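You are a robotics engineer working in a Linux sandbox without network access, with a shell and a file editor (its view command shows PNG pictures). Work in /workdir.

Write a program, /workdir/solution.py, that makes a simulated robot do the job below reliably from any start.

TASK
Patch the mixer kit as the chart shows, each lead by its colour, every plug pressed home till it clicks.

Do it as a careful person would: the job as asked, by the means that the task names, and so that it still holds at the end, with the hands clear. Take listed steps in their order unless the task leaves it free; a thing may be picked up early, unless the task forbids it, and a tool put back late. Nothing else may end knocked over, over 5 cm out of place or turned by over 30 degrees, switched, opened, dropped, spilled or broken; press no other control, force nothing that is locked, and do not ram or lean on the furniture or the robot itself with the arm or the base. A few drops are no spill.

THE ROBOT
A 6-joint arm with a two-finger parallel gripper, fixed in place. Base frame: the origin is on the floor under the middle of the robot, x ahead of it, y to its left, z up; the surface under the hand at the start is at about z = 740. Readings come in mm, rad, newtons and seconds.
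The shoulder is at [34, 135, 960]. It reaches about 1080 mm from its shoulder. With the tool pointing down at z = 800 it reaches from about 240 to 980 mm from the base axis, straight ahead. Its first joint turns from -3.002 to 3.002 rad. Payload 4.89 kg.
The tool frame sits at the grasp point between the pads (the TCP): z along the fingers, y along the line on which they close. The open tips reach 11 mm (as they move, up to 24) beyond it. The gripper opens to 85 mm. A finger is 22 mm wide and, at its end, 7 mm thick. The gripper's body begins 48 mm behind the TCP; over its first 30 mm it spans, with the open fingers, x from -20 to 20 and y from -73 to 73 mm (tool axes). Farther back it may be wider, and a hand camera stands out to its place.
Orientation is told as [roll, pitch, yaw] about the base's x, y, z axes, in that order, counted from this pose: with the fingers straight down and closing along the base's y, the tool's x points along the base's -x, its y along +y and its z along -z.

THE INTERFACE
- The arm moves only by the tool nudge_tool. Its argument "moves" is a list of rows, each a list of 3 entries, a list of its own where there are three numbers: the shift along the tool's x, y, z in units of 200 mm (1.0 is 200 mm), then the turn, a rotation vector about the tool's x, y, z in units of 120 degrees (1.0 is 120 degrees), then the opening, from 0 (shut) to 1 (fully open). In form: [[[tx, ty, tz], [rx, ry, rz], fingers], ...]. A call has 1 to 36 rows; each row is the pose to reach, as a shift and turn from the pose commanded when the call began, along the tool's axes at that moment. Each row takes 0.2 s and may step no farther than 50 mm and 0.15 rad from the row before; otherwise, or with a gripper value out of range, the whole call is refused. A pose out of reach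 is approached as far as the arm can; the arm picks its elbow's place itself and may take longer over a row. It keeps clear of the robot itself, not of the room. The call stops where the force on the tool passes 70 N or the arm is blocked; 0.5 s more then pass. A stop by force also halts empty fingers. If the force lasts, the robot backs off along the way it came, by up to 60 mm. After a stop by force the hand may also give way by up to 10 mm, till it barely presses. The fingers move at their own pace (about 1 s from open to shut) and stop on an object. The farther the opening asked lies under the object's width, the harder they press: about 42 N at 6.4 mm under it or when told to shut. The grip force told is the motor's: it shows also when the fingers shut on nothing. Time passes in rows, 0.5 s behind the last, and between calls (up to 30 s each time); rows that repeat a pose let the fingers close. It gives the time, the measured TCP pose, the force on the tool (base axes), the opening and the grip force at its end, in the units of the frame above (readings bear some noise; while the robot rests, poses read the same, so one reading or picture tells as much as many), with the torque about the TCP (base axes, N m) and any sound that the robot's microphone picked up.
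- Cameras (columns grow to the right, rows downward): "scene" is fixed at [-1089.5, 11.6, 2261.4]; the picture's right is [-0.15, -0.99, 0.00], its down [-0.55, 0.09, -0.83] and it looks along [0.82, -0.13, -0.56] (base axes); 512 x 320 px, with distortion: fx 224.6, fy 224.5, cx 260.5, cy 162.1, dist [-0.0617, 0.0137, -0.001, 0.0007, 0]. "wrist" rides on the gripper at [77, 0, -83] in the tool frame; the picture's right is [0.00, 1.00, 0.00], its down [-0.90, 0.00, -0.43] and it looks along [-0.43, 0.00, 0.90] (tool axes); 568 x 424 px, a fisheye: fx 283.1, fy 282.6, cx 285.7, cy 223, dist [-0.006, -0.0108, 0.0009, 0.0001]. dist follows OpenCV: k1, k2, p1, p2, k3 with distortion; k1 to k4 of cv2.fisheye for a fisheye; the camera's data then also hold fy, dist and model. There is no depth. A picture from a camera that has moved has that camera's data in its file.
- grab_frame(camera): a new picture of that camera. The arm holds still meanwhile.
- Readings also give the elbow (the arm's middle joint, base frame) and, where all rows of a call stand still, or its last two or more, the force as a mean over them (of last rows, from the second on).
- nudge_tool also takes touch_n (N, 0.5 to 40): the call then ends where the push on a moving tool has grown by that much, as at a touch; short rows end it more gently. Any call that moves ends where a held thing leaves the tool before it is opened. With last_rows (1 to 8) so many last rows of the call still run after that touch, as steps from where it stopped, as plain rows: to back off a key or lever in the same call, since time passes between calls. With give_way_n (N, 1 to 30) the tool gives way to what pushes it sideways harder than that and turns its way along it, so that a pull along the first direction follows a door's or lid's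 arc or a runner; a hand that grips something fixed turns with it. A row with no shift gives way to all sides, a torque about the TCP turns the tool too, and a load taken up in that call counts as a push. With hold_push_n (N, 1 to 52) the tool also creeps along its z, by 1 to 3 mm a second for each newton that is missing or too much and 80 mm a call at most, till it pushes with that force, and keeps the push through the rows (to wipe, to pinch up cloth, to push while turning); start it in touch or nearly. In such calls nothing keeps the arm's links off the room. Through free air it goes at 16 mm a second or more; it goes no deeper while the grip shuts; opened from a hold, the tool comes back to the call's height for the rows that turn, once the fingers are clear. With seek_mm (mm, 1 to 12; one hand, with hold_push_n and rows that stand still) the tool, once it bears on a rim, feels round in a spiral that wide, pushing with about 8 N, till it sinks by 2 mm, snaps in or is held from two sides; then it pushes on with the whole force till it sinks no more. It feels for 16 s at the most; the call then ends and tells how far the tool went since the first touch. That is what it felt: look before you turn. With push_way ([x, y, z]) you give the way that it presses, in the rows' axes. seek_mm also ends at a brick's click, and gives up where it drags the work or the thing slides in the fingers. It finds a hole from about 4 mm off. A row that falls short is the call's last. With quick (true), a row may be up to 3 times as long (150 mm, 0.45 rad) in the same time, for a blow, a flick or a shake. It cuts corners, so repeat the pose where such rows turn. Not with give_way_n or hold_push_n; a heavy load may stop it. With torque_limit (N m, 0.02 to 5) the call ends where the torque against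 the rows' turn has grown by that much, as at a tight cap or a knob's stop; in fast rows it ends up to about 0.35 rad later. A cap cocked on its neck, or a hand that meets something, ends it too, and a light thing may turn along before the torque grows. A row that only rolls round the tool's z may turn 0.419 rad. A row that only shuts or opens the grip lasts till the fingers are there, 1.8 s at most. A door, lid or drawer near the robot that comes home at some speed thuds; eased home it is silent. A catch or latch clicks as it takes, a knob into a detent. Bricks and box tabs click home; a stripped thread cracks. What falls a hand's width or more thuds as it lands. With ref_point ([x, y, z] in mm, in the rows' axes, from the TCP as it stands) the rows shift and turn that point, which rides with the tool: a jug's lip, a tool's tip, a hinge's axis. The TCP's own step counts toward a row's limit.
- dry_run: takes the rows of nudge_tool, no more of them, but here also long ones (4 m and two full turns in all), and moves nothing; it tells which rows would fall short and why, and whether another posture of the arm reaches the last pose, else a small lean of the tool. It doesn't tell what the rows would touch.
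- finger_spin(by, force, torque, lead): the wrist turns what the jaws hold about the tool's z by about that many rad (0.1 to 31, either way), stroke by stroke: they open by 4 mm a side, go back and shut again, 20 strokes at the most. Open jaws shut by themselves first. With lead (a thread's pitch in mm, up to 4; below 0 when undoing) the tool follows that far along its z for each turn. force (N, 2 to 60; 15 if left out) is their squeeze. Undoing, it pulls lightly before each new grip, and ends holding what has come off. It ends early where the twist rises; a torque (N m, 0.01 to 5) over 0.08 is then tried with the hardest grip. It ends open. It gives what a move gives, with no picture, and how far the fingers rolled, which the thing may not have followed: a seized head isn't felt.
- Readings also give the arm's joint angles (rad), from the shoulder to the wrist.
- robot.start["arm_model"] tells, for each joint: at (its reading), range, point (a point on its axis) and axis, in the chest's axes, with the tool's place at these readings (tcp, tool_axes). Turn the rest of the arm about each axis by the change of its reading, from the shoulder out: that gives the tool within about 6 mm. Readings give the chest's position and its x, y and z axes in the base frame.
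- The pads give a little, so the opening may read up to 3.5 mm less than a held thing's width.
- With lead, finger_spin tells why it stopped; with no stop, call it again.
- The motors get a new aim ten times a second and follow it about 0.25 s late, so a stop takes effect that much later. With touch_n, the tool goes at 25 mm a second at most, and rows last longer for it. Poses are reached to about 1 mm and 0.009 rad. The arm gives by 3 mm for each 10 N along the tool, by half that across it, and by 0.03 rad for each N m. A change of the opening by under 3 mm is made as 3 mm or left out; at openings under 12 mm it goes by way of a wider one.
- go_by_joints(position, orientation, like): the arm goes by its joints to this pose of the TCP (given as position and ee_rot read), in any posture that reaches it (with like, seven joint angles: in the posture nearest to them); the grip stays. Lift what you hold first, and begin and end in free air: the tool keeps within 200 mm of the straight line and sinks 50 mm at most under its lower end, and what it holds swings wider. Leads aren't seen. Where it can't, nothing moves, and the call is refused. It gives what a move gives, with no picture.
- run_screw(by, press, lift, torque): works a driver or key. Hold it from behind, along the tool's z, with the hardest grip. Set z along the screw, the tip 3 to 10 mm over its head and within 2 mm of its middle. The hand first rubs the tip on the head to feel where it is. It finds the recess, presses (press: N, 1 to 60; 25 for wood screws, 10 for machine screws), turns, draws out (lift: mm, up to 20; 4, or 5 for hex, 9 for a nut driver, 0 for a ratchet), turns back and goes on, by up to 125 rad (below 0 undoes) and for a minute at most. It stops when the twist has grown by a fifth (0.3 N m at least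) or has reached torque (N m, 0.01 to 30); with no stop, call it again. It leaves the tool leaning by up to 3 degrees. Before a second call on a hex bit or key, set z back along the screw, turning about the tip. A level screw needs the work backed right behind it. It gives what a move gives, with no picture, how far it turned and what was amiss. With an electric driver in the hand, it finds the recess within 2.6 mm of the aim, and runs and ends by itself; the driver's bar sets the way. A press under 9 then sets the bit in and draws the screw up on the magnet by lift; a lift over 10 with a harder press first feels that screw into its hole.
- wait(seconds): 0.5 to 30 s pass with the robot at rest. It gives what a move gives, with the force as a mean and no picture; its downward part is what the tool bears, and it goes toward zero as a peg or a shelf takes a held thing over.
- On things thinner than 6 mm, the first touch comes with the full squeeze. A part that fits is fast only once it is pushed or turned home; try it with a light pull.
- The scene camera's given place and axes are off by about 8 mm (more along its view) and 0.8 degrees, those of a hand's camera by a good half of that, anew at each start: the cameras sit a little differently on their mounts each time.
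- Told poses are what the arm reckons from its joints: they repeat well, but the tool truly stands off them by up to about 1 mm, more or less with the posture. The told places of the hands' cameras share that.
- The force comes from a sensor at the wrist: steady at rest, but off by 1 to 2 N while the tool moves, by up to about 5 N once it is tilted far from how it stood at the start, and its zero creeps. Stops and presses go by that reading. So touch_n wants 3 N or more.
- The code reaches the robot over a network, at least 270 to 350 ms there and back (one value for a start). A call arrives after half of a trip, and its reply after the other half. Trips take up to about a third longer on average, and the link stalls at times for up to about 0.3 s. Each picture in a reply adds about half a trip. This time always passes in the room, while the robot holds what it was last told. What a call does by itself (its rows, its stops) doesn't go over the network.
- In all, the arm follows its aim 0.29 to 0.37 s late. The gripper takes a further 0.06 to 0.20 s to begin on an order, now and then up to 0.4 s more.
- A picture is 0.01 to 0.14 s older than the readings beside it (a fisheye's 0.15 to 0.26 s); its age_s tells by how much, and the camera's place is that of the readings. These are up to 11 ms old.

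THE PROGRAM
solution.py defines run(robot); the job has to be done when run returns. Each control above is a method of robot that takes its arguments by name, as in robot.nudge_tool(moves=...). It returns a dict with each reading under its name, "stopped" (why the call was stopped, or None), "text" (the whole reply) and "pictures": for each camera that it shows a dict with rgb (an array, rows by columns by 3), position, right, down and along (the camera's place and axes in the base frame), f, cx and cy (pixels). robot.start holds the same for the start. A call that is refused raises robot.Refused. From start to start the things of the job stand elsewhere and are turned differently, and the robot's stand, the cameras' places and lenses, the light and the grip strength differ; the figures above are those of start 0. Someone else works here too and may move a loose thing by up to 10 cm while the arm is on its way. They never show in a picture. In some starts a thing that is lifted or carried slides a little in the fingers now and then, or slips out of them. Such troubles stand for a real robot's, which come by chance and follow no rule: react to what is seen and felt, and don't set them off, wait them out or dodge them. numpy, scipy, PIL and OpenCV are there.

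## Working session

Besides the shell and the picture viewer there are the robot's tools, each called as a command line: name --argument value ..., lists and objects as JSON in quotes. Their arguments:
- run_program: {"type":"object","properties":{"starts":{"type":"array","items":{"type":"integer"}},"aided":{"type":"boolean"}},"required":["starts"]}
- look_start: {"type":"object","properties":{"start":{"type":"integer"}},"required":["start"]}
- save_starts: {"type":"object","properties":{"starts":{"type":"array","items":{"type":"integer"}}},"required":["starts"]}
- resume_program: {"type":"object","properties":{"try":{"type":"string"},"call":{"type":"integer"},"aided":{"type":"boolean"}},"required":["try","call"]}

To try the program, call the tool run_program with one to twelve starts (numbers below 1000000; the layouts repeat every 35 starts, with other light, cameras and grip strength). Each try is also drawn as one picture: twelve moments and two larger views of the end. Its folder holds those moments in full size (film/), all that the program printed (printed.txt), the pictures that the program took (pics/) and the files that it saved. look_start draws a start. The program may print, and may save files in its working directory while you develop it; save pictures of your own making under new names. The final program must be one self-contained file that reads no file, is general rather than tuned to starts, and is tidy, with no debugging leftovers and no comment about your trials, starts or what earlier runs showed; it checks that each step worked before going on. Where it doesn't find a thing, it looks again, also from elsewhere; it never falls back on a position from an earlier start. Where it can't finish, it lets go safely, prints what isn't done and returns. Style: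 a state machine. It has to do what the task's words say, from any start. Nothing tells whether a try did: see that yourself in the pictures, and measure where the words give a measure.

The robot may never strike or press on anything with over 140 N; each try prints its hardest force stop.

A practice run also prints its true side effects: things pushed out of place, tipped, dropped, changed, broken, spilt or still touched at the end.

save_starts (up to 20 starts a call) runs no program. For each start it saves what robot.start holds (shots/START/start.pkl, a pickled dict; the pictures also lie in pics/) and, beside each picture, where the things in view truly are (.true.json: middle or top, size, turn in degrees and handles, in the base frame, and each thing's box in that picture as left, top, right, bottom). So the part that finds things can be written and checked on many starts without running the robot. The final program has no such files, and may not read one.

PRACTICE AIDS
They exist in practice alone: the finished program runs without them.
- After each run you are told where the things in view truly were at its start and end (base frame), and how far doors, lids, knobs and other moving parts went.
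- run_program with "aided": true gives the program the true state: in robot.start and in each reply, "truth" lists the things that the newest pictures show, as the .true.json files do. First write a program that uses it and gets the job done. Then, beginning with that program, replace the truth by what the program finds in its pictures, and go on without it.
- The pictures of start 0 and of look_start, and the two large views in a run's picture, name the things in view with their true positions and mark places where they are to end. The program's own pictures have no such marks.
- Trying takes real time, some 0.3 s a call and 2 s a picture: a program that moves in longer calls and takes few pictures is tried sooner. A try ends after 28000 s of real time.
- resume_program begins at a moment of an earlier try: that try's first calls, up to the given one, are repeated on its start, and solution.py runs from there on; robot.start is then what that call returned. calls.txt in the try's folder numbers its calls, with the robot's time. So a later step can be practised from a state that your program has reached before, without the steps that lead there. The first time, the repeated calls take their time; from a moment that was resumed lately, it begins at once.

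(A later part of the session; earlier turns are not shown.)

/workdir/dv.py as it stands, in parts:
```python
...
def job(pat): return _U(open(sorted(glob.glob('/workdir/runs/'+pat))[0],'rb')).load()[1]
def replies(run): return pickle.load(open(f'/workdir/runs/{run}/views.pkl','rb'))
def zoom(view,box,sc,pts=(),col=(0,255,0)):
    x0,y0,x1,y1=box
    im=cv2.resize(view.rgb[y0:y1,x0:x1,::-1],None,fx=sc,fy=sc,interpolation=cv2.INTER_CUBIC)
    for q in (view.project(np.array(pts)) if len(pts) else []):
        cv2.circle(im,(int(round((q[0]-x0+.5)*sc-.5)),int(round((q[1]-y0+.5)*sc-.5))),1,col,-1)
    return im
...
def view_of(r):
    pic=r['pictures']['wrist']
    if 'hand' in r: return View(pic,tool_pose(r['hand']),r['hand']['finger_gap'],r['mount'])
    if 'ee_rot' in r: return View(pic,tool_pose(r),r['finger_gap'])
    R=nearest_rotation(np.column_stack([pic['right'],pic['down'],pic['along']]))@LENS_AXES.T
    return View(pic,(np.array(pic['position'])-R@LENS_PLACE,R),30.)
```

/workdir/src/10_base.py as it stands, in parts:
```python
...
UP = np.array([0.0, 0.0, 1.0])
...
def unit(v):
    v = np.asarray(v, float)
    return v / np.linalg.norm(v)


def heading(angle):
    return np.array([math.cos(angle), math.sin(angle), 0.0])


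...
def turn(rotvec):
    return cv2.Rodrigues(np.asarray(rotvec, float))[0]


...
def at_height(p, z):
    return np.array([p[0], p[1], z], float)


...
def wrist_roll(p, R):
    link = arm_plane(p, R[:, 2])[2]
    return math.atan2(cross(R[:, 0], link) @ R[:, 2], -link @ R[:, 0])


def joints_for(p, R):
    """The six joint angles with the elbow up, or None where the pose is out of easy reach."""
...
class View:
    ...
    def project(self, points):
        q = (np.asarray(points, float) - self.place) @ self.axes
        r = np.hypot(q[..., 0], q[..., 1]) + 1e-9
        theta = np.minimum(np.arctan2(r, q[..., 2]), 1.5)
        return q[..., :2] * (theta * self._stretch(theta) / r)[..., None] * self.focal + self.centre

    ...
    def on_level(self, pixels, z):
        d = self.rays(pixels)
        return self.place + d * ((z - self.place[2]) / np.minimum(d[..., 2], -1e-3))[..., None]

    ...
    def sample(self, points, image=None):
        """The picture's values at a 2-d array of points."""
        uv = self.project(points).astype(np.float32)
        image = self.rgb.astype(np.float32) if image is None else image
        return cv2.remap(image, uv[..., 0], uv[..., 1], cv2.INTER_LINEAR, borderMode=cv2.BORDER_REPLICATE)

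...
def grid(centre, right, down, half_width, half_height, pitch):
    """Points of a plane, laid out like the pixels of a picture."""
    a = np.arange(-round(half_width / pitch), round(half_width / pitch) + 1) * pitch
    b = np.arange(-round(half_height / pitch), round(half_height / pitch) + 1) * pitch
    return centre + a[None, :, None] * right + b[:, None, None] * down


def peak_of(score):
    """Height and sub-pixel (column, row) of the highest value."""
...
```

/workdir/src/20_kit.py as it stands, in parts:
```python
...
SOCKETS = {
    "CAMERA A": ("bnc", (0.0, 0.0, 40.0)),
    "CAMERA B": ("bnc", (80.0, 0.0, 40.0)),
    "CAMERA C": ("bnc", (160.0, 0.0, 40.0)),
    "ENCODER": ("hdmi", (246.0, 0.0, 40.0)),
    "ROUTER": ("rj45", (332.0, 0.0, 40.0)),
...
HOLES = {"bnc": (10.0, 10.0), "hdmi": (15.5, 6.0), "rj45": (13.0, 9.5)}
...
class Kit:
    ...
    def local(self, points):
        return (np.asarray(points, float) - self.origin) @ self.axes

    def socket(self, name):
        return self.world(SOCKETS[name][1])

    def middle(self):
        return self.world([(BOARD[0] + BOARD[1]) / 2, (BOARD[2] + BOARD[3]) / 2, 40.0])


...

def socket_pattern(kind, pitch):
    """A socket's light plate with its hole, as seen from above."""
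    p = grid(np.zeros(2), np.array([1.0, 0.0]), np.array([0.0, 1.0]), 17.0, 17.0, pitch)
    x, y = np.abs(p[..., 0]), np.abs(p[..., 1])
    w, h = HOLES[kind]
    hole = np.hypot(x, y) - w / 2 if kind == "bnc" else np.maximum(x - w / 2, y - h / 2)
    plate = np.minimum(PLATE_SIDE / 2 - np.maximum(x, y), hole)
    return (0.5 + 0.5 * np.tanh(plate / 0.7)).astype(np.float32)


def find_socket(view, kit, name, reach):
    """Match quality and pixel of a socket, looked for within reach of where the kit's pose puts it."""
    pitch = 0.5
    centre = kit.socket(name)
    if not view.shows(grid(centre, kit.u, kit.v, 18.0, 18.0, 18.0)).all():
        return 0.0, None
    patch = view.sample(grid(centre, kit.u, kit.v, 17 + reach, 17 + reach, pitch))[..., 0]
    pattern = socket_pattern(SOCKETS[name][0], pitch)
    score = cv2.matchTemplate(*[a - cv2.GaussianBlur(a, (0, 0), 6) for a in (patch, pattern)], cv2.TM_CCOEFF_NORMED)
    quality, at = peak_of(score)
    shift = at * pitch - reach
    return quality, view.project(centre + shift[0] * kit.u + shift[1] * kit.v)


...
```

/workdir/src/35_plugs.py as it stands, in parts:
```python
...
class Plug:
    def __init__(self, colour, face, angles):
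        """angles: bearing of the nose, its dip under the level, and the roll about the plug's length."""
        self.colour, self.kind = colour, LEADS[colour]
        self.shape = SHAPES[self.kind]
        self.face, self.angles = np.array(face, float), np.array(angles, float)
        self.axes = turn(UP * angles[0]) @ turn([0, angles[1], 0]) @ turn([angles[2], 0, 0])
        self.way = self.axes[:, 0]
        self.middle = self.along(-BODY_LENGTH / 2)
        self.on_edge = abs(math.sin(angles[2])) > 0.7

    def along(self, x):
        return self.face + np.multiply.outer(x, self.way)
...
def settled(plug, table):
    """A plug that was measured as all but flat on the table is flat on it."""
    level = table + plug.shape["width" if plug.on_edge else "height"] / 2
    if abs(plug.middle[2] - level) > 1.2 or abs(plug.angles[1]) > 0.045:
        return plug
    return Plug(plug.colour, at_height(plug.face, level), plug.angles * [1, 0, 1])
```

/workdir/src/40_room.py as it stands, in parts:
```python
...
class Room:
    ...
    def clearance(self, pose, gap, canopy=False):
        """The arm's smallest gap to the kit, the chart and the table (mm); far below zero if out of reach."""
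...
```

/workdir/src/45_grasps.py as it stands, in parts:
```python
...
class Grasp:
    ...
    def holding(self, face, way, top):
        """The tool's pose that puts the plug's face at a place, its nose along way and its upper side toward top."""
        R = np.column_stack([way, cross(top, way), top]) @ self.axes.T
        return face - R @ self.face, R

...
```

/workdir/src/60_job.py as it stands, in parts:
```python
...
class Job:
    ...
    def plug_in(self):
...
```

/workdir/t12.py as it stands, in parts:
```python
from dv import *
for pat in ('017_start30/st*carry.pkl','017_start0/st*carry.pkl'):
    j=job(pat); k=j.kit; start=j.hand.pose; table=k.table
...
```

View /workdir/v/a.png

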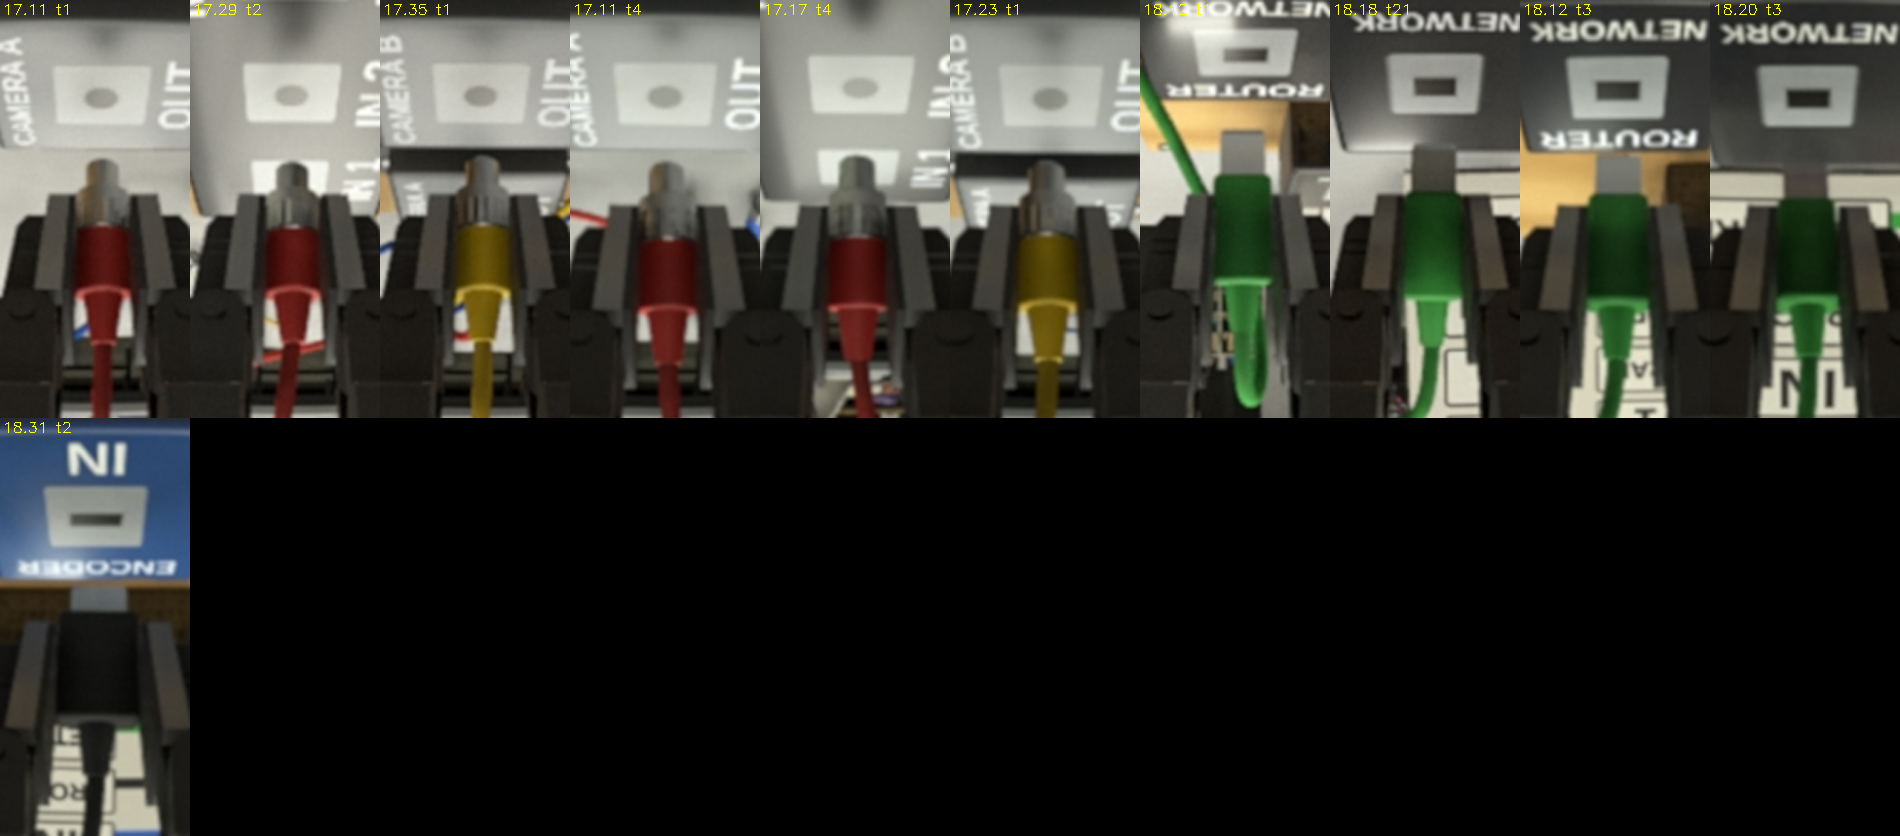

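```bash
cd /workdir && ls runs/017_start0/*.pkl runs/017_start30/*.pkl | grep plug_in; cat > t1.py <<'E'
exec(open('dv.py').read())
import matplotlib; matplotlib.use('Agg'); import matplotlib.pyplot as plt
cases=[]
for run in ('017_start0','017_start30','018_start0','018_start30'):
    R=replies(run)
    for f in sorted(glob.glob(f'runs/{run}/st*plug_in.pkl')):
        j=job(f[5:]); n=int(f.split('/st')[1][:3])
        r=[r for r in R if r['call']<=n][-1]
        cases.append((run,j,r))
fig,ax=plt.subplots(6,2,figsize=(18,13)); ax=ax.ravel()
for a,(run,j,r) in zip(ax,cases):
    v=view_of(r); g=j.grasp; p,Rm=v.pose; sh=g.plug.shape
    W=lambda l:p+Rm@(g.face+g.axes@np.array(l,float))
    h=sh['height']/2; nh={'bnc':4,'hdmi':2.3,'rj45':4}[g.plug.kind]
    L=[(sh['nose'],0,nh),(0,0,h),(-12,0,h),(-28,0,h),(-28,0,-h),(-40,0,2.4)]
    uv=v.project(np.array([W(l) for l in L])); c=int(round(uv[2,0]))
    rows=np.arange(200,355)
    for k,col in enumerate('rgb'): a.plot(rows,v.rgb[200:355,c-3:c+4,k].mean(axis=1),col)
    a.plot(rows,v.rgb[200:355,[c-13,c-12,c+12,c+13]].mean(axis=(1,2)),'k',lw=.6)
    for q in uv: a.axvline(q[1],c='m',lw=.7)
    a.set_title(run+g.plug.colour,fontsize=8)
plt.tight_layout(); plt.savefig('v/a.png',dpi=85)
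E
python t1.py
```

```text
runs/017_start0/st026_003_plug_in.pkl
runs/017_start0/st080_009_plug_in.pkl
runs/017_start0/st102_012_plug_in.pkl
runs/017_start30/st026_003_plug_in.pkl
runs/017_start30/st049_006_plug_in.pkl
runs/017_start30/st069_009_plug_in.pklTraceback (most recent call last):
  File "/workdir/t1.py", line 2, in <module>
    import matplotlib; matplotlib.use('Agg'); import matplotlib.pyplot as plt
    ^^^^^^^^^^^^^^^^^
ModuleNotFoundError: No module named 'matplotlib'
```

View /workdir/v/a.png

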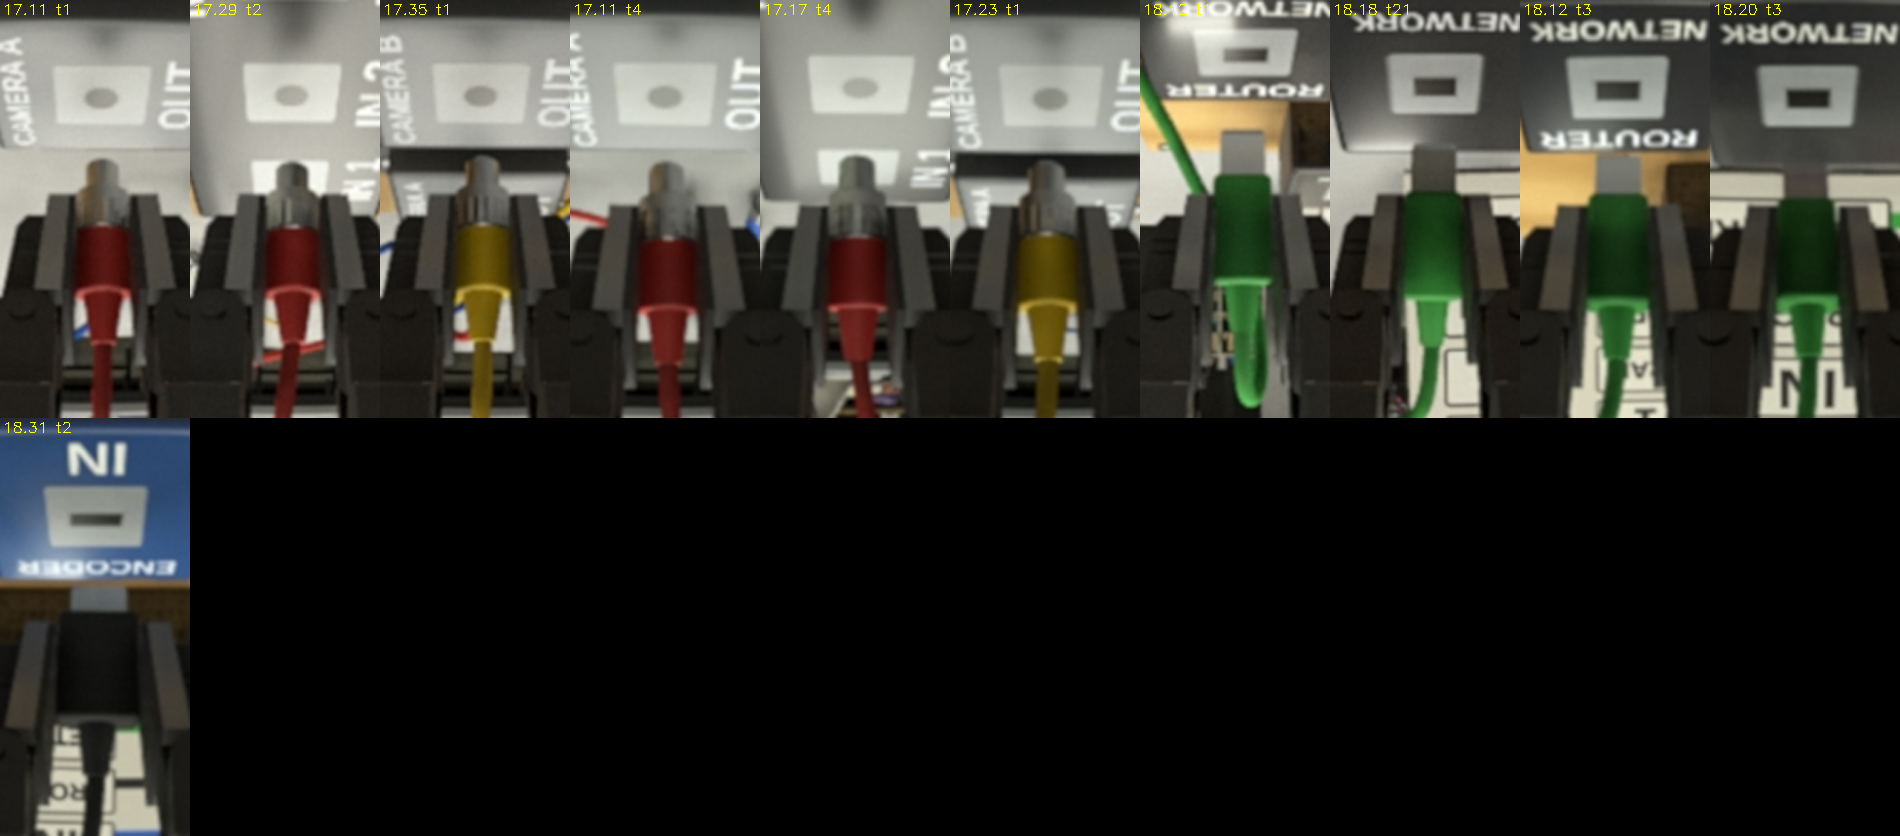

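```bash
cd /workdir && cat > t1.py <<'E'
exec(open('dv.py').read())
cases=[]
for run in ('017_start0','017_start30','018_start0','018_start30'):
    R=replies(run)
    for f in sorted(glob.glob(f'runs/{run}/st*plug_in.pkl')):
        j=job(f[5:]); n=int(f.split('/st')[1][:3])
        r=[r for r in R if r['call']<=n][-1]
        cases.append((run,j,r))
ims=[]
for (run,j,r) in [cases[i] for i in (0,2,3,6,8,10)]:
    v=view_of(r); g=j.grasp; p,Rm=v.pose; sh=g.plug.shape
    W=lambda l:p+Rm@(g.face+g.axes@np.array(l,float))
    h=sh['height']/2; nh={'bnc':4,'hdmi':2.3,'rj45':4}[g.plug.kind]
    L=[(sh['nose'],0,nh),(0,0,h),(-12,0,h),(-28,0,h),(-28,6,-h),(-40,0,2.4)]
    v.rgb=(255*(v.rgb/255)**0.6).astype(np.uint8)
    ims.append(zoom(v,(260,210,312,350),6,[W(l) for l in L],(255,0,255)))
cv2.imwrite('v/a.png',np.hstack(ims))
E
python t1.py
```

```text
(no output)
```

View /workdir/v/a.png

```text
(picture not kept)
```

```bash
cd /workdir && cat > src/47_held.py <<'E'


# ---------------------------------------------------------------- the plug in the hand

# Edges across a held plug that the camera sees: weight, and (x, y, z) of the points right of the plug's middle.
CROSS_EDGES = {
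    "bnc": ((1.0, [(9.8, 0.5, 3.8), (9.8, 1.5, 3.6)]), (1.0, [(-12.0, 3.5, 6.1), (-12.0, 5.0, 4.9)]),
            (1.0, [(-27.1, 1.0, 6.9), (-27.1, 3.0, 6.3)]), (0.5, [(-40.0, 0.5, 2.4), (-40.0, 1.5, 1.9)])),
    "hdmi": ((1.0, [(9.0, 2.0, 2.3), (9.0, 5.0, 2.3)]), (1.0, [(-0.3, 2.0, 5.8), (-0.3, 5.0, 5.8)]),
             (1.0, [(-26.5, 2.0, 6.0), (-26.5, 6.0, 6.0)]), (0.5, [(-27.5, 6.0, -3.0), (-27.5, 7.5, -3.0)])),
    "rj45": ((1.0, [(12.6, 1.5, 3.8), (12.6, 4.0, 3.8)]), (1.0, [(-0.3, 1.5, 6.3), (-0.3, 4.0, 6.3)]),
             (1.0, [(-26.5, 1.5, 6.5), (-26.5, 4.0, 6.5)]), (0.5, [(-27.5, 5.3, -3.0), (-27.5, 6.0, -3.0)])),
}
GRIP_CENTRE = np.array([-20.0, 0.0, 0.0])


def slipped(point, slide, lift, pivot):
    """A point of the plug (plug frame) after the plug has moved between the pads."""
    x, y, z = point - GRIP_CENTRE
    c, s = np.cos(pivot), np.sin(pivot)
    return GRIP_CENTRE + np.stack([slide + c * x - s * z, y + 0 * slide, lift + s * x + c * z], axis=-1)


def edge_strength(view):
    """From 0 to 1, how sharply the picture changes from row to row."""
    tone = cv2.GaussianBlur(np.log(view.rgb.astype(np.float32) + 20), (0, 0), sigmaX=1.2, sigmaY=0.6)
    slope = np.linalg.norm(np.gradient(tone, axis=0), axis=2)
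    return slope / (0.06 + np.maximum(slope, ndimage.maximum_filter1d(slope, 5, axis=0)))


def find_slip(view, grasp, floor=None):
    """How the held plug has moved between the pads, as (slide, lift, pivot), and how well the picture bears that out.

    With floor, the nose is known to rest at that height."""
    p, R = view.pose
    origin, axes = p + R @ grasp.face, R @ grasp.axes
    strength, shifts = edge_strength(view), np.arange(-60, 60.1, 0.25)
    edges = []
    for weight, half in CROSS_EDGES[grasp.plug.kind]:
        points = np.vstack([half, np.array(half) * [1, -1, 1]])
        u, v = view.project(origin + points @ axes.T).T
        profile = ndimage.map_coordinates(strength, np.broadcast_arrays(v[:, None] + shifts, u[:, None]), order=1)
        edges.append((weight, points.mean(axis=0), profile.mean(axis=0)))
    best = np.zeros(3)
    for reach, step in (((12, 5, 0.7), (0.3, 1.0, 0.035)), ((1.2, 1.5, 0.06), (0.1, 0.15, 0.006))):
        slip = np.meshgrid(*[b + np.arange(-round(r / s), round(r / s) + 1) * s for b, r, s in zip(best, reach, step)])
        match = sum(weight * np.interp(view.project(origin + slipped(point, *slip) @ axes.T)[..., 1]
                                       - view.project(origin + axes @ point)[1], shifts, profile)
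                    for weight, point, profile in edges) / 3.5
        score = match - sum(cost * np.log1p((s / usual) ** 2) for s, cost, usual in zip(slip, (0.015, 0.03, 0.015), (1.2, 1.0, 0.05)))
        if floor is not None:
            tip = origin + slipped(np.array([grasp.plug.shape["nose"], 0, 0]), *slip) @ axes.T
            score -= 0.05 * (tip[..., 2] - floor) ** 2
        at = np.unravel_index(score.argmax(), score.shape)
        best = np.array([s[at] for s in slip])
    return best, float(match[at])
E
cat > t1.py <<'E'
exec(open('dv.py').read())
import time,copy
cases=[]
for run in ('017_start0','017_start30','018_start0','018_start30'):
    R=replies(run)
    for f in sorted(glob.glob(f'runs/{run}/st*plug_in.pkl')):
        j=job(f[5:]); n=int(f.split('/st')[1][:3])
        r=[r for r in R if r['call']<=n][-1]
        cases.append((run,j,r))
for (run,j,r) in cases:
    v=view_of(r); g=j.grasp; p,Rm=v.pose; sh=g.plug.shape
    t0=time.time(); s,m=find_slip(v,g); dt=time.time()-t0
    A=Rm@g.axes; o=p+Rm@g.face
    t=min([t for t in r['truth'] if t['name'].endswith('plug')],key=lambda t:np.linalg.norm(t['centre']-o))
    c=o+A@slipped(np.array([(sh['nose']-40)/2,0,0]),*s)
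    c0=o+A@np.array([(sh['nose']-40)/2,0,0])
    v.gap=85; sv=v.shows; v.shows=lambda P:np.ones(P.shape[:-1],bool)
    q,px=find_socket(v,j.kit,j.socket,4.)
    off=(v.on_level(px,j.kit.socket(j.socket)[2])-j.kit.socket(j.socket))@A
    # robustness: start from a wrong prior
    rs=[]
    for d in ((5,0,0),(-5,0,0),(0,0,.3),(0,0,-.3)):
        g2=copy.copy(g); g2.face=g.face+g.axes@slipped(np.zeros(3),*np.array(d,float)); g2.axes=g.axes@turn([0,-d[2],0])
        s2,m2=find_slip(v,g2); tip=np.array([sh['nose'],0,0])
        rs.append(np.linalg.norm(g2.face+g2.axes@slipped(tip,*s2)-g.face-g.axes@slipped(tip,*s)))
    print(run,g.plug.colour,s[:2],round(math.degrees(s[2]),1),round(m,2),'tilt',t['tilt'],'err0',(t['centre']-c0)@A,'err',(t['centre']-c)@A,'| sock',round(q,2),off[1:],np.array(rs),round(dt,2))
E
python t1.py
```

```text
017_start0 red [0.   0.15] -0.3 0.73 tilt 1 err0 [-0.02  0.11  0.36] err [-0.02  0.11  0.24] | sock 0.91 [ 0.47 -0.12] [0.21 0.18 0.12 0.26] 0.04
017_start0 red [-0.3  0.3] -2.0 0.73 tilt 2 err0 [-0.72  0.15 -0.59] err [-0.41  0.15 -0.72] | sock 0.95 [0.12 0.11] [0.   0.   0.16 0.14] 0.03
017_start0 yellow [0.1 0.3] 2.0 0.72 tilt 1 err0 [-0.29  0.56  0.01] err [-0.38  0.56 -0.46] | sock 0.91 [ 0.05 -0.33] [2.93 3.03 6.11 0.09] 0.04
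017_start30 red [-0.8  0.1] 3.7 0.74 tilt 4 err0 [ 0.18 -0.69  0.3 ] err [ 0.99 -0.69 -0.12] | sock 0.91 [ 0.46 -0.91] [0.2  0.2  0.2  0.12] 0.03
017_start30 red [-0.4 -0.1] 3.0 0.79 tilt 4 err0 [ 0.89 -0.02 -0.09] err [ 1.29 -0.02 -0.25] | sock 0.95 [-0.11 -0.58] [0.13 0.13 0.09 0.04] 0.03
017_start30 yellow [0.1  0.45] 1.3 0.74 tilt 1 err0 [ 1.08 -0.23 -1.01] err [ 0.98 -0.23 -1.57] | sock 0.88 [ 0.27 -0.27] [0.15 0.25 4.93 4.96] 0.03
018_start0 green [0.1  0.75] -0.7 0.8 tilt 1 err0 [ 0.48  0.47 -0.92] err [ 0.38  0.47 -1.59] | sock 0.87 [-0.07 -1.56] [0.05 0.12 0.11 0.15] 0.03
018_start0 green [-2.1  0. ] 8.0 0.66 tilt 21 err0 [-0.65  0.01 -2.08] err [ 1.51  0.01 -2.98] | sock 0.93 [-0.29  0.16] [0.39 0.79 2.8  1.31] 0.03
018_start30 green [0.3  0.15] 1.7 0.69 tilt 3 err0 [ 1.65 -0.63 -0.19] err [ 1.35 -0.63 -0.53] | sock 0.95 [ 0.19 -0.91] [0.15 0.15 6.29 0.03] 0.03
018_start30 green [ 0.5  -0.15] -3.3 0.7 tilt 3 err0 [ 0.9  -0.31  1.17] err [ 0.41 -0.31  1.7 ] | sock 0.95 [-0.49 -0.87] [0.   0.18 0.21 0.11] 0.04
018_start30 black [ 0.3  -0.15] -0.3 0.76 tilt 2 err0 [ 1.07 -0.96  1.02] err [ 0.77 -0.96  1.2 ] | sock 0.94 [ 0.43 -0.35] [0.   0.16 0.16 0.01] 0.04
```

```bash
cd /workdir && cat > t2.py <<'E'
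exec(open('dv.py').read())
R=replies('018_start0'); j=job('018_start0/st050*'); r=R[18]
v=view_of(r); g=j.grasp; p,Rm=v.pose; A=Rm@g.axes; o=p+Rm@g.face
ims=[]
v.rgb=(255*(v.rgb/255)**0.6).astype(np.uint8)
for s in ((0,0,0),(-2.1,0,.14),(-0.2,-4.4,math.radians(21)),(-0.2,0.2,-math.radians(21))):
    P=[o+A@slipped(np.array(q),*np.array(s,float)) for w,h in CROSS_EDGES['rj45'] for q in h]+[o+A@slipped(np.array([-40,0,2.4]),*np.array(s,float))]
    ims.append(zoom(v,(260,210,312,350),5,P,(255,0,255)))
cv2.imwrite('v/a.png',np.hstack(ims))
E
python t2.py
```

```text
(no output)
```

View /workdir/v/a.png

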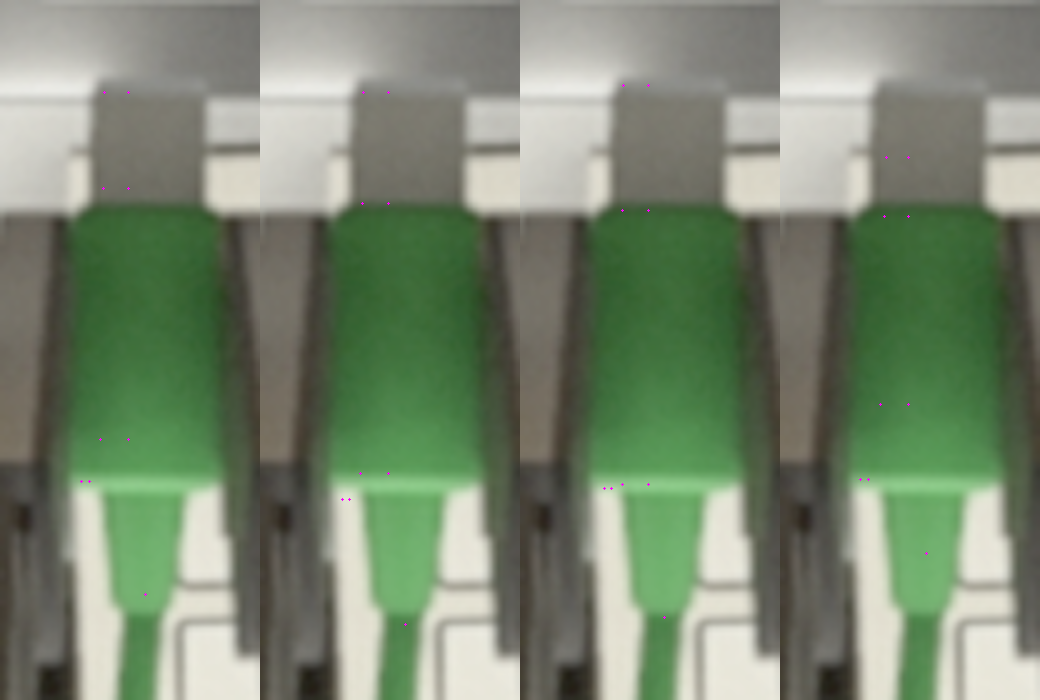

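```bash
cd /workdir && sed -n 44,53p runs/018_start0/calls.txt | cut -c1-200; ls runs/018_start0/film; python - <<'E'
exec(open('/workdir/dv.py').read())
R=replies('018_start0'); j=job('018_start0/st050*')
for i in (13,14,17,18,19):
    for t in R[i]['truth']:
        if t['name'].startswith('green'): print(i,t['name'],j.kit.local(t['centre']).round(), t.get('tilt'), t.get('top_z'))
ims=[cv2.resize(R[i]['pictures']['wrist']['rgb'][:,:,::-1],None,fx=1.1,fy=1.1) for i in (14,17,18)]
cv2.imwrite('/workdir/v/a.png',np.hstack(ims))
E
```

```text
44 84.7 s grab_frame
45 90.2 s nudge_tool
46 90.5 s grab_frame
47 92.7 s nudge_tool
48 94.4 s nudge_tool
49 99.7 s nudge_tool
50 99.9 s grab_frame
51 102.0 s nudge_tool
52 104.3 s nudge_tool
53 121.8 s nudge_tool
00_0s.png
01_15s.png
02_22s.png
03_37s.png
04_55s.png
05_61s.png
06_75s.png
07_81s.png
08_100s.png
09_129s.png
10_137s.png
11_146s.png
13 green lead [354. -47.  31.] None 841.0
13 green plug [332.   0.  55.] 0 None
13 green plug [ 274. -196.    7.] 90 None
14 green lead [354. -47.  31.] None 841.0
14 green plug [332.   0.  55.] 0 None
14 green plug [ 274. -196.    7.] 90 None
17 green lead [354. -47.  31.] None 841.0
17 green plug [ 274. -196.    7.] 90 None
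18 green lead [316.  46. 112.] None 891.0
18 green plug [332.   0.  55.] 0 None
18 green plug [277. 125. 105.] 21 None
19 green lead [324.  17.  65.] None 842.0
19 green plug [332.   0.  55.] 1 None
19 green plug [275.  94.  59.] 90 None
```

View /workdir/v/a.png

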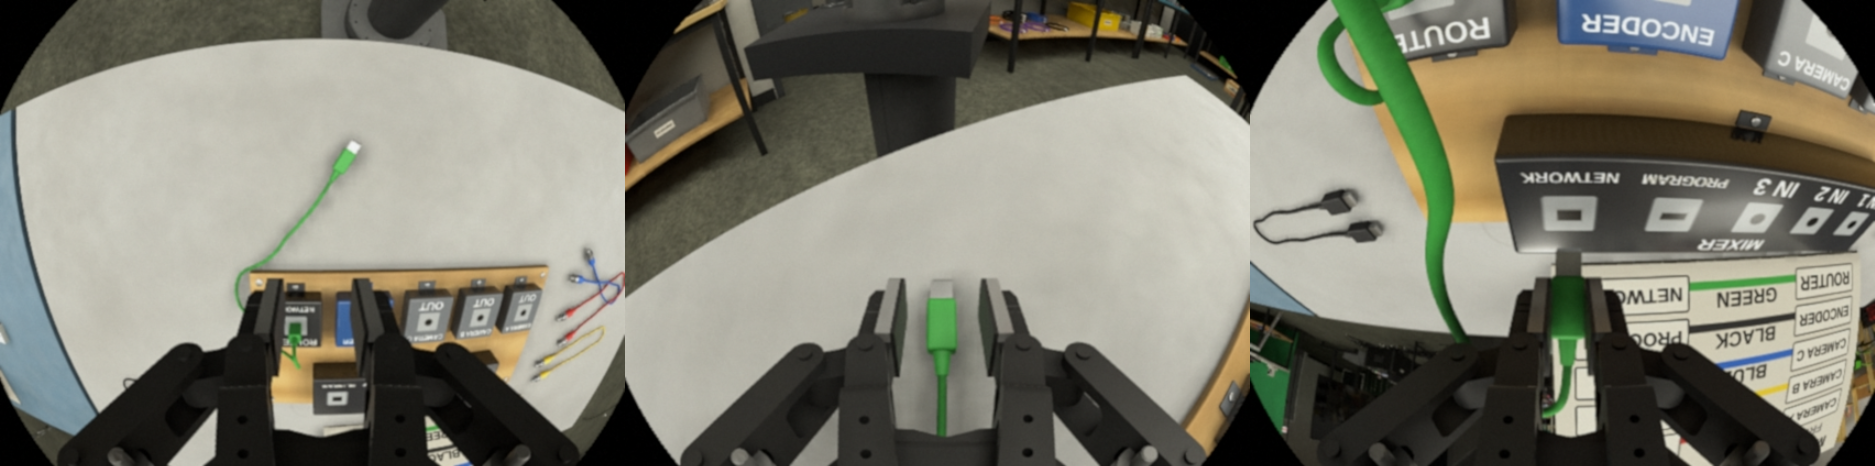

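```bash
cd /workdir
cat > t2.py <<'E'
exec(open('dv.py').read())
for pat in ('018_start30/st026*','018_start30/st091*'):
    j=job(pat); k=j.kit; g=j.grasp; place=k.socket(j.socket)
    start=j.hand.pose; print(pat,'base',k.local([0,0,740]),'start q',joints_for(*start))
    for side in (180,-135,-90,-45,0):
        way=heading(k.pose[3]+math.radians(side))
        spot=at_height(place-25*k.u-185*k.v,k.table)
        for z in (480,400,72):
            pose=g.holding(at_height(spot,k.table+z),-UP,way)
            q=joints_for(*pose); print(side,z,q if q is not None else (None,wrist_roll(*pose)),round(j.room.clearance(pose,20)))
E
python t2.py
```

```text
018_start30/st026* base [ 108.5  -546.01   -0.36] start q [-1.07  1.11  0.93  1.03  1.25  0.2 ]
180 480 [-0.66 -0.49  1.82  1.67  1.98  0.85] 307
180 400 [-0.66 -0.52  2.04  1.86  1.98  0.85] 272
180 72 (None, 0.8480325098198566) -1000
-135 480 (None, -0.26713435804399915) -1000
-135 400 (None, -0.26713435804399915) -1000
-135 72 (None, -0.26713435804399915) -1000
-90 480 [-1.43 -0.61  1.8   1.27  1.05 -1.41] 272
-90 400 [-1.43 -0.67  2.04  1.45  1.05 -1.41] 233
-90 72 (None, -1.4084263158857562) -1000
-45 480 [-1.35 -0.32  1.56  0.94  1.13 -2.2 ] 257
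-45 400 [-1.35 -0.36  1.8   1.14  1.13 -2.2 ] 240
-45 72 [-1.35 -0.03  2.48  2.15  1.13 -2.2 ] 80
0 480 [-1.15 -0.07  1.32  0.77  1.36 -2.76] 247
0 400 [-1.15 -0.11  1.57  0.97  1.36 -2.76] 248
0 72 [-1.15  0.16  2.21  1.88  1.36 -2.76] 80
018_start30/st091* base [ 108.5  -546.01   -0.36] start q [-1.09  0.5   2.12  1.83  1.14  0.4 ]
180 480 [-0.38 -0.5   1.79  1.5   2.05  1.14] 303
180 400 [-0.38 -0.54  2.02  1.69  2.05  1.14] 267
180 72 (None, 1.1439275492641072) -1000
-135 480 (None, -0.005025578955891372) -1000
-135 400 (None, -0.005025578955891372) -1000
-135 72 (None, -0.005025578955891372) -1000
-90 480 (None, -1.316110529250531) -1000
-90 400 (None, -1.316110529250531) -1000
-90 72 (None, -1.316110529250531) -1000
-45 480 [-1.28 -0.48  1.66  0.91  1.11 -2.13] 236
-45 400 [-1.28 -0.54  1.9   1.09  1.11 -2.13] 206
-45 72 [-1.28 -0.23  2.65  2.15  1.11 -2.13] 68
0 480 [-1.05 -0.21  1.45  0.77  1.32 -2.67] 229
0 400 [-1.05 -0.26  1.69  0.97  1.32 -2.67] 219
0 72 [-1.05  0.03  2.36  1.93  1.32 -2.67] 81
```

```bash
cd /workdir && cat > src/47_held.py <<'E'


# ---------------------------------------------------------------- the plug in the hand

GRIP_CENTRE = np.array([-20.0, 0.0, 0.0])


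def cross_edges(plug):
    """Edges across a held plug that the camera sees: the kind of contrast, and points right of the plug's middle."""
    if plug.kind == "bnc":
        return [("any", [(9.8, 0.5, 3.8), (9.8, 1.5, 3.6)]), ("deeper", [(-12.0, 3.5, 6.1), (-12.0, 5.0, 4.9)]),
                ("lighter", [(-27.1, 1.0, 6.9), (-27.1, 3.0, 6.3)])]
    top, nose_top = plug.depth / 2, HOLES[plug.kind][0 if plug.on_edge else 1] / 2 - 0.8
    return [("any", [(plug.shape["nose"] - 0.2, y, nose_top) for y in (0.5, 2.0)]),
            ("deeper", [(-0.3, y, top - 0.2) for y in (0.5, 2.0)]), ("lighter", [(-26.5, y, top) for y in (1.0, 3.5)])]


def row_contrasts(view):
    """From 0 to 1, how sharply the picture changes from one row to the next, for each kind of contrast."""
    tone = cv2.GaussianBlur(np.log(view.rgb.astype(np.float32) + 20), (0, 0), sigmaX=1.2, sigmaY=0.6)
    slopes = {"any": np.linalg.norm(np.gradient(tone, axis=0), axis=2),
              "deeper": np.maximum(-np.gradient(tone.min(axis=2), axis=0), 0),
              "lighter": np.maximum(np.gradient(tone.max(axis=2), axis=0), 0)}
    return {kind: slope / (0.04 + ndimage.maximum_filter1d(slope, 5, axis=0)) for kind, slope in slopes.items()}


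def slipped(point, slide, lift, pivot):
    """A point of the plug (plug frame) after the plug has moved between the pads."""
    x, y, z = point - GRIP_CENTRE
    c, s = np.cos(pivot), np.sin(pivot)
    return GRIP_CENTRE + np.stack([slide + c * x - s * z, y + 0 * slide, lift + s * x + c * z], axis=-1)


def find_slip(view, grasp):
    """How the held plug has moved between the pads, as (slide, lift, pivot), and how well the picture bears that out."""
    p, R = view.pose
    origin, axes = p + R @ grasp.face, R @ grasp.axes
    contrasts, shifts = row_contrasts(view), np.arange(-60, 60.1, 0.25)
    edges = []
    for kind, half in cross_edges(grasp.plug):
        points = np.vstack([half, np.array(half) * [1, -1, 1]])
        u, v = view.project(origin + points @ axes.T).T
        profile = ndimage.map_coordinates(contrasts[kind], np.broadcast_arrays(v[:, None] + shifts, u[:, None]), order=1)
        edges.append((points.mean(axis=0), profile.mean(axis=0)))
    best = np.zeros(3)
    for reach, step in (((12, 5, 0.7), (0.25, 1.0, 0.025)), ((1.2, 1.5, 0.06), (0.1, 0.15, 0.006))):
        slip = np.meshgrid(*[b + np.arange(-round(r / s), round(r / s) + 1) * s for b, r, s in zip(best, reach, step)])
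        match = np.mean([np.interp(view.project(origin + slipped(point, *slip) @ axes.T)[..., 1]
                                   - view.project(origin + axes @ point)[1], shifts, profile)
                         for point, profile in edges], axis=0)
        rarity = sum(cost * np.log1p((s / usual) ** 2) for s, cost, usual in zip(slip, (0.02, 0.04, 0.03), (1.2, 1.0, 0.05)))
        at = np.unravel_index(np.argmax(match - rarity), match.shape)
        best = np.array([s[at] for s in slip])
    return best, float(match[at])


def find_mouth(view, kit, socket, side):
    """The line of sight to a socket's hole, judged by the part of its plate that a plug above it leaves in view."""
    pitch, reach, centre = 0.4, 4.0, kit.socket(socket) + 5 * heading(side)
    axes = (heading(side + math.pi / 2), heading(side))
    pattern = socket_pattern(SOCKETS[socket][0], kit.local(grid(centre, *axes, 17.2, 12, pitch)) - SOCKETS[socket][1])
    patch = view.sample(grid(centre, *axes, 17.2 + reach, 12 + reach, pitch))[..., 0]
    quality, at = match_pattern(patch, pattern)
    shift = at * pitch - reach
    return unit(kit.socket(socket) + shift[0] * axes[0] + shift[1] * axes[1] - view.place) if quality > 0.6 else None
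E
python - <<'E'
import re
s=open('/workdir/src/20_kit.py').read()
s=s.replace('''def socket_pattern(kind, pitch):
    """A socket's light plate with its hole, as seen from above."""
    p = grid(np.zeros(2), np.array([1.0, 0.0]), np.array([0.0, 1.0]), 17.0, 17.0, pitch)
    x, y = np.abs(p[..., 0]), np.abs(p[..., 1])
''','''def socket_pattern(kind, offsets):
    """Brightness of a socket's light plate with its hole, at some offsets (u, v) from its middle."""
    x, y = np.abs(offsets[..., 0]), np.abs(offsets[..., 1])
''')
s=s.replace('''def find_socket(view''','''def match_pattern(patch, pattern):
    return peak_of(cv2.matchTemplate(*[a - cv2.GaussianBlur(a, (0, 0), 6) for a in (patch, pattern)], cv2.TM_CCOEFF_NORMED))


def find_socket(view''')
s=s.replace('''    pattern = socket_pattern(SOCKETS[name][0], pitch)
    score = cv2.matchTemplate(*[a - cv2.GaussianBlur(a, (0, 0), 6) for a in (patch, pattern)], cv2.TM_CCOEFF_NORMED)
    quality, at = peak_of(score)
''','''    quality, at = match_pattern(patch, socket_pattern(SOCKETS[name][0], grid(np.zeros(2), *np.eye(2), 17, 17, pitch)))
''')
open('/workdir/src/20_kit.py','w').write(s)
s=open('/workdir/src/35_plugs.py').read()
s=s.replace('''        self.on_edge = abs(math.sin(angles[2])) > 0.7
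''','''        self.on_edge = abs(math.sin(angles[2])) > 0.7
        self.breadth, self.depth = [self.shape[key] for key in ("width", "height")[::-1 if self.on_edge else 1]]
''')
s=s.replace('''    level = table + plug.shape["width" if plug.on_edge else "height"] / 2''','''    level = table + plug.depth / 2''')
s=s.replace("marks)\n\n\n\ndef","marks)\n\n\ndef")
open('/workdir/src/35_plugs.py','w').write(s)
E
cat > t1.py <<'E'
exec(open('dv.py').read())
import time,copy
cases=[]
for run in ('017_start0','017_start30','018_start0','018_start30'):
    R=replies(run)
    for f in sorted(glob.glob(f'runs/{run}/st*plug_in.pkl')):
        j=job(f[5:]); n=int(f.split('/st')[1][:3])
        r=[r for r in R if r['call']<=n][-1]
        cases.append((run,j,r))
for (run,j,r) in cases:
    v=view_of(r); g=j.grasp; p,Rm=v.pose; sh=g.plug.shape; g.plug.depth=sh['height']
    t0=time.time(); s,m=find_slip(v,g); dt=time.time()-t0
    A=Rm@g.axes; o=p+Rm@g.face
    t=min([t for t in r['truth'] if t['name'].endswith('plug')],key=lambda t:np.linalg.norm(t['centre']-o))
    ray=find_mouth(v,j.kit,j.socket,j.side); pl=j.kit.socket(j.socket)
    off=(v.place+ray*(ray@(pl-v.place))-pl)@A
    rs=[]
    for d in ((5,0,0),(-5,0,0),(0,0,.3),(0,0,-.3)):
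        g2=copy.copy(g); g2.face=g.face+g.axes@slipped(np.zeros(3),*np.array(d,float)); g2.axes=g.axes@turn([0,-d[2],0])
        s2,m2=find_slip(v,g2); tip=np.array([sh['nose'],0,0])
        rs.append(np.linalg.norm(g2.face+g2.axes@slipped(tip,*s2)-g.face-g.axes@slipped(tip,*s)))
    print(run,g.plug.colour,s[:2],round(math.degrees(s[2]),1),round(m,2),'tilt',t['tilt'],'tip',slipped(tip,*s)-tip,'| sock',off,np.array(rs),round(dt,2))
E
python t1.py
```

```text
017_start0 red [0.1 0. ] -0.3 0.77 tilt 1 tip [ 0.1   0.   -0.18] | sock [-0.09  0.42 -0.08] [0.05 0.1  0.06 0.27] 0.09
017_start0 red [0. 0.] -2.2 0.76 tilt 2 tip [-0.02  0.   -1.14] | sock [-0.01  0.11 -0.01] [0.   0.1  0.58 0.35] 0.08
017_start0 yellow [0.2  0.15] 1.8 0.72 tilt 1 tip [0.18 0.   1.11] | sock [-0.13  0.01 -0.1 ] [3.14 3.26 3.55 0.14] 0.08
017_start30 red [-0.65  0.  ] 3.2 0.75 tilt 4 tip [-0.7   0.    1.68] | sock [-0.49  0.42 -0.4 ] [0.   0.18 7.63 0.25] 0.08
017_start30 red [-0.5   0.15] 2.9 0.81 tilt 4 tip [-0.54  0.    1.65] | sock [-0.35 -0.11 -0.25] [0.18 0.18 0.3  0.25] 0.08
017_start30 yellow [0.25 0.15] 1.4 0.75 tilt 1 tip [0.24 0.   0.9 ] | sock [-0.25  0.24 -0.21] [0.18 0.18 2.71 0.11] 0.08
018_start0 green [0.15 0.  ] -0.7 0.84 tilt 1 tip [ 0.15  0.   -0.43] | sock [-0.59 -0.05 -0.32] [0.2  0.   0.15 0.1 ] 0.09
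018_start0 green [-2.25  0.  ] 7.2 0.73 tilt 21 tip [-2.51  0.    4.11] | sock [ 0.13 -0.29  0.12] [0.37 0.78 0.38 0.97] 0.08
018_start30 green [0.1  0.15] -2.1 0.71 tilt 3 tip [ 0.08  0.   -1.07] | sock [-0.44  0.2  -0.37] [0.32 0.15 0.18 0.25] 0.09
018_start30 green [0.5 0. ] -4.0 0.73 tilt 3 tip [ 0.42  0.   -2.28] | sock [-0.39 -0.48 -0.32] [0.22 0.18 0.19 0.46] 0.08
018_start30 black [0.35 0.  ] 0.0 0.77 tilt 2 tip [0.35 0.   0.  ] | sock [-0.21  0.43 -0.17] [0.16 0.   0.12 0.12] 0.08
```

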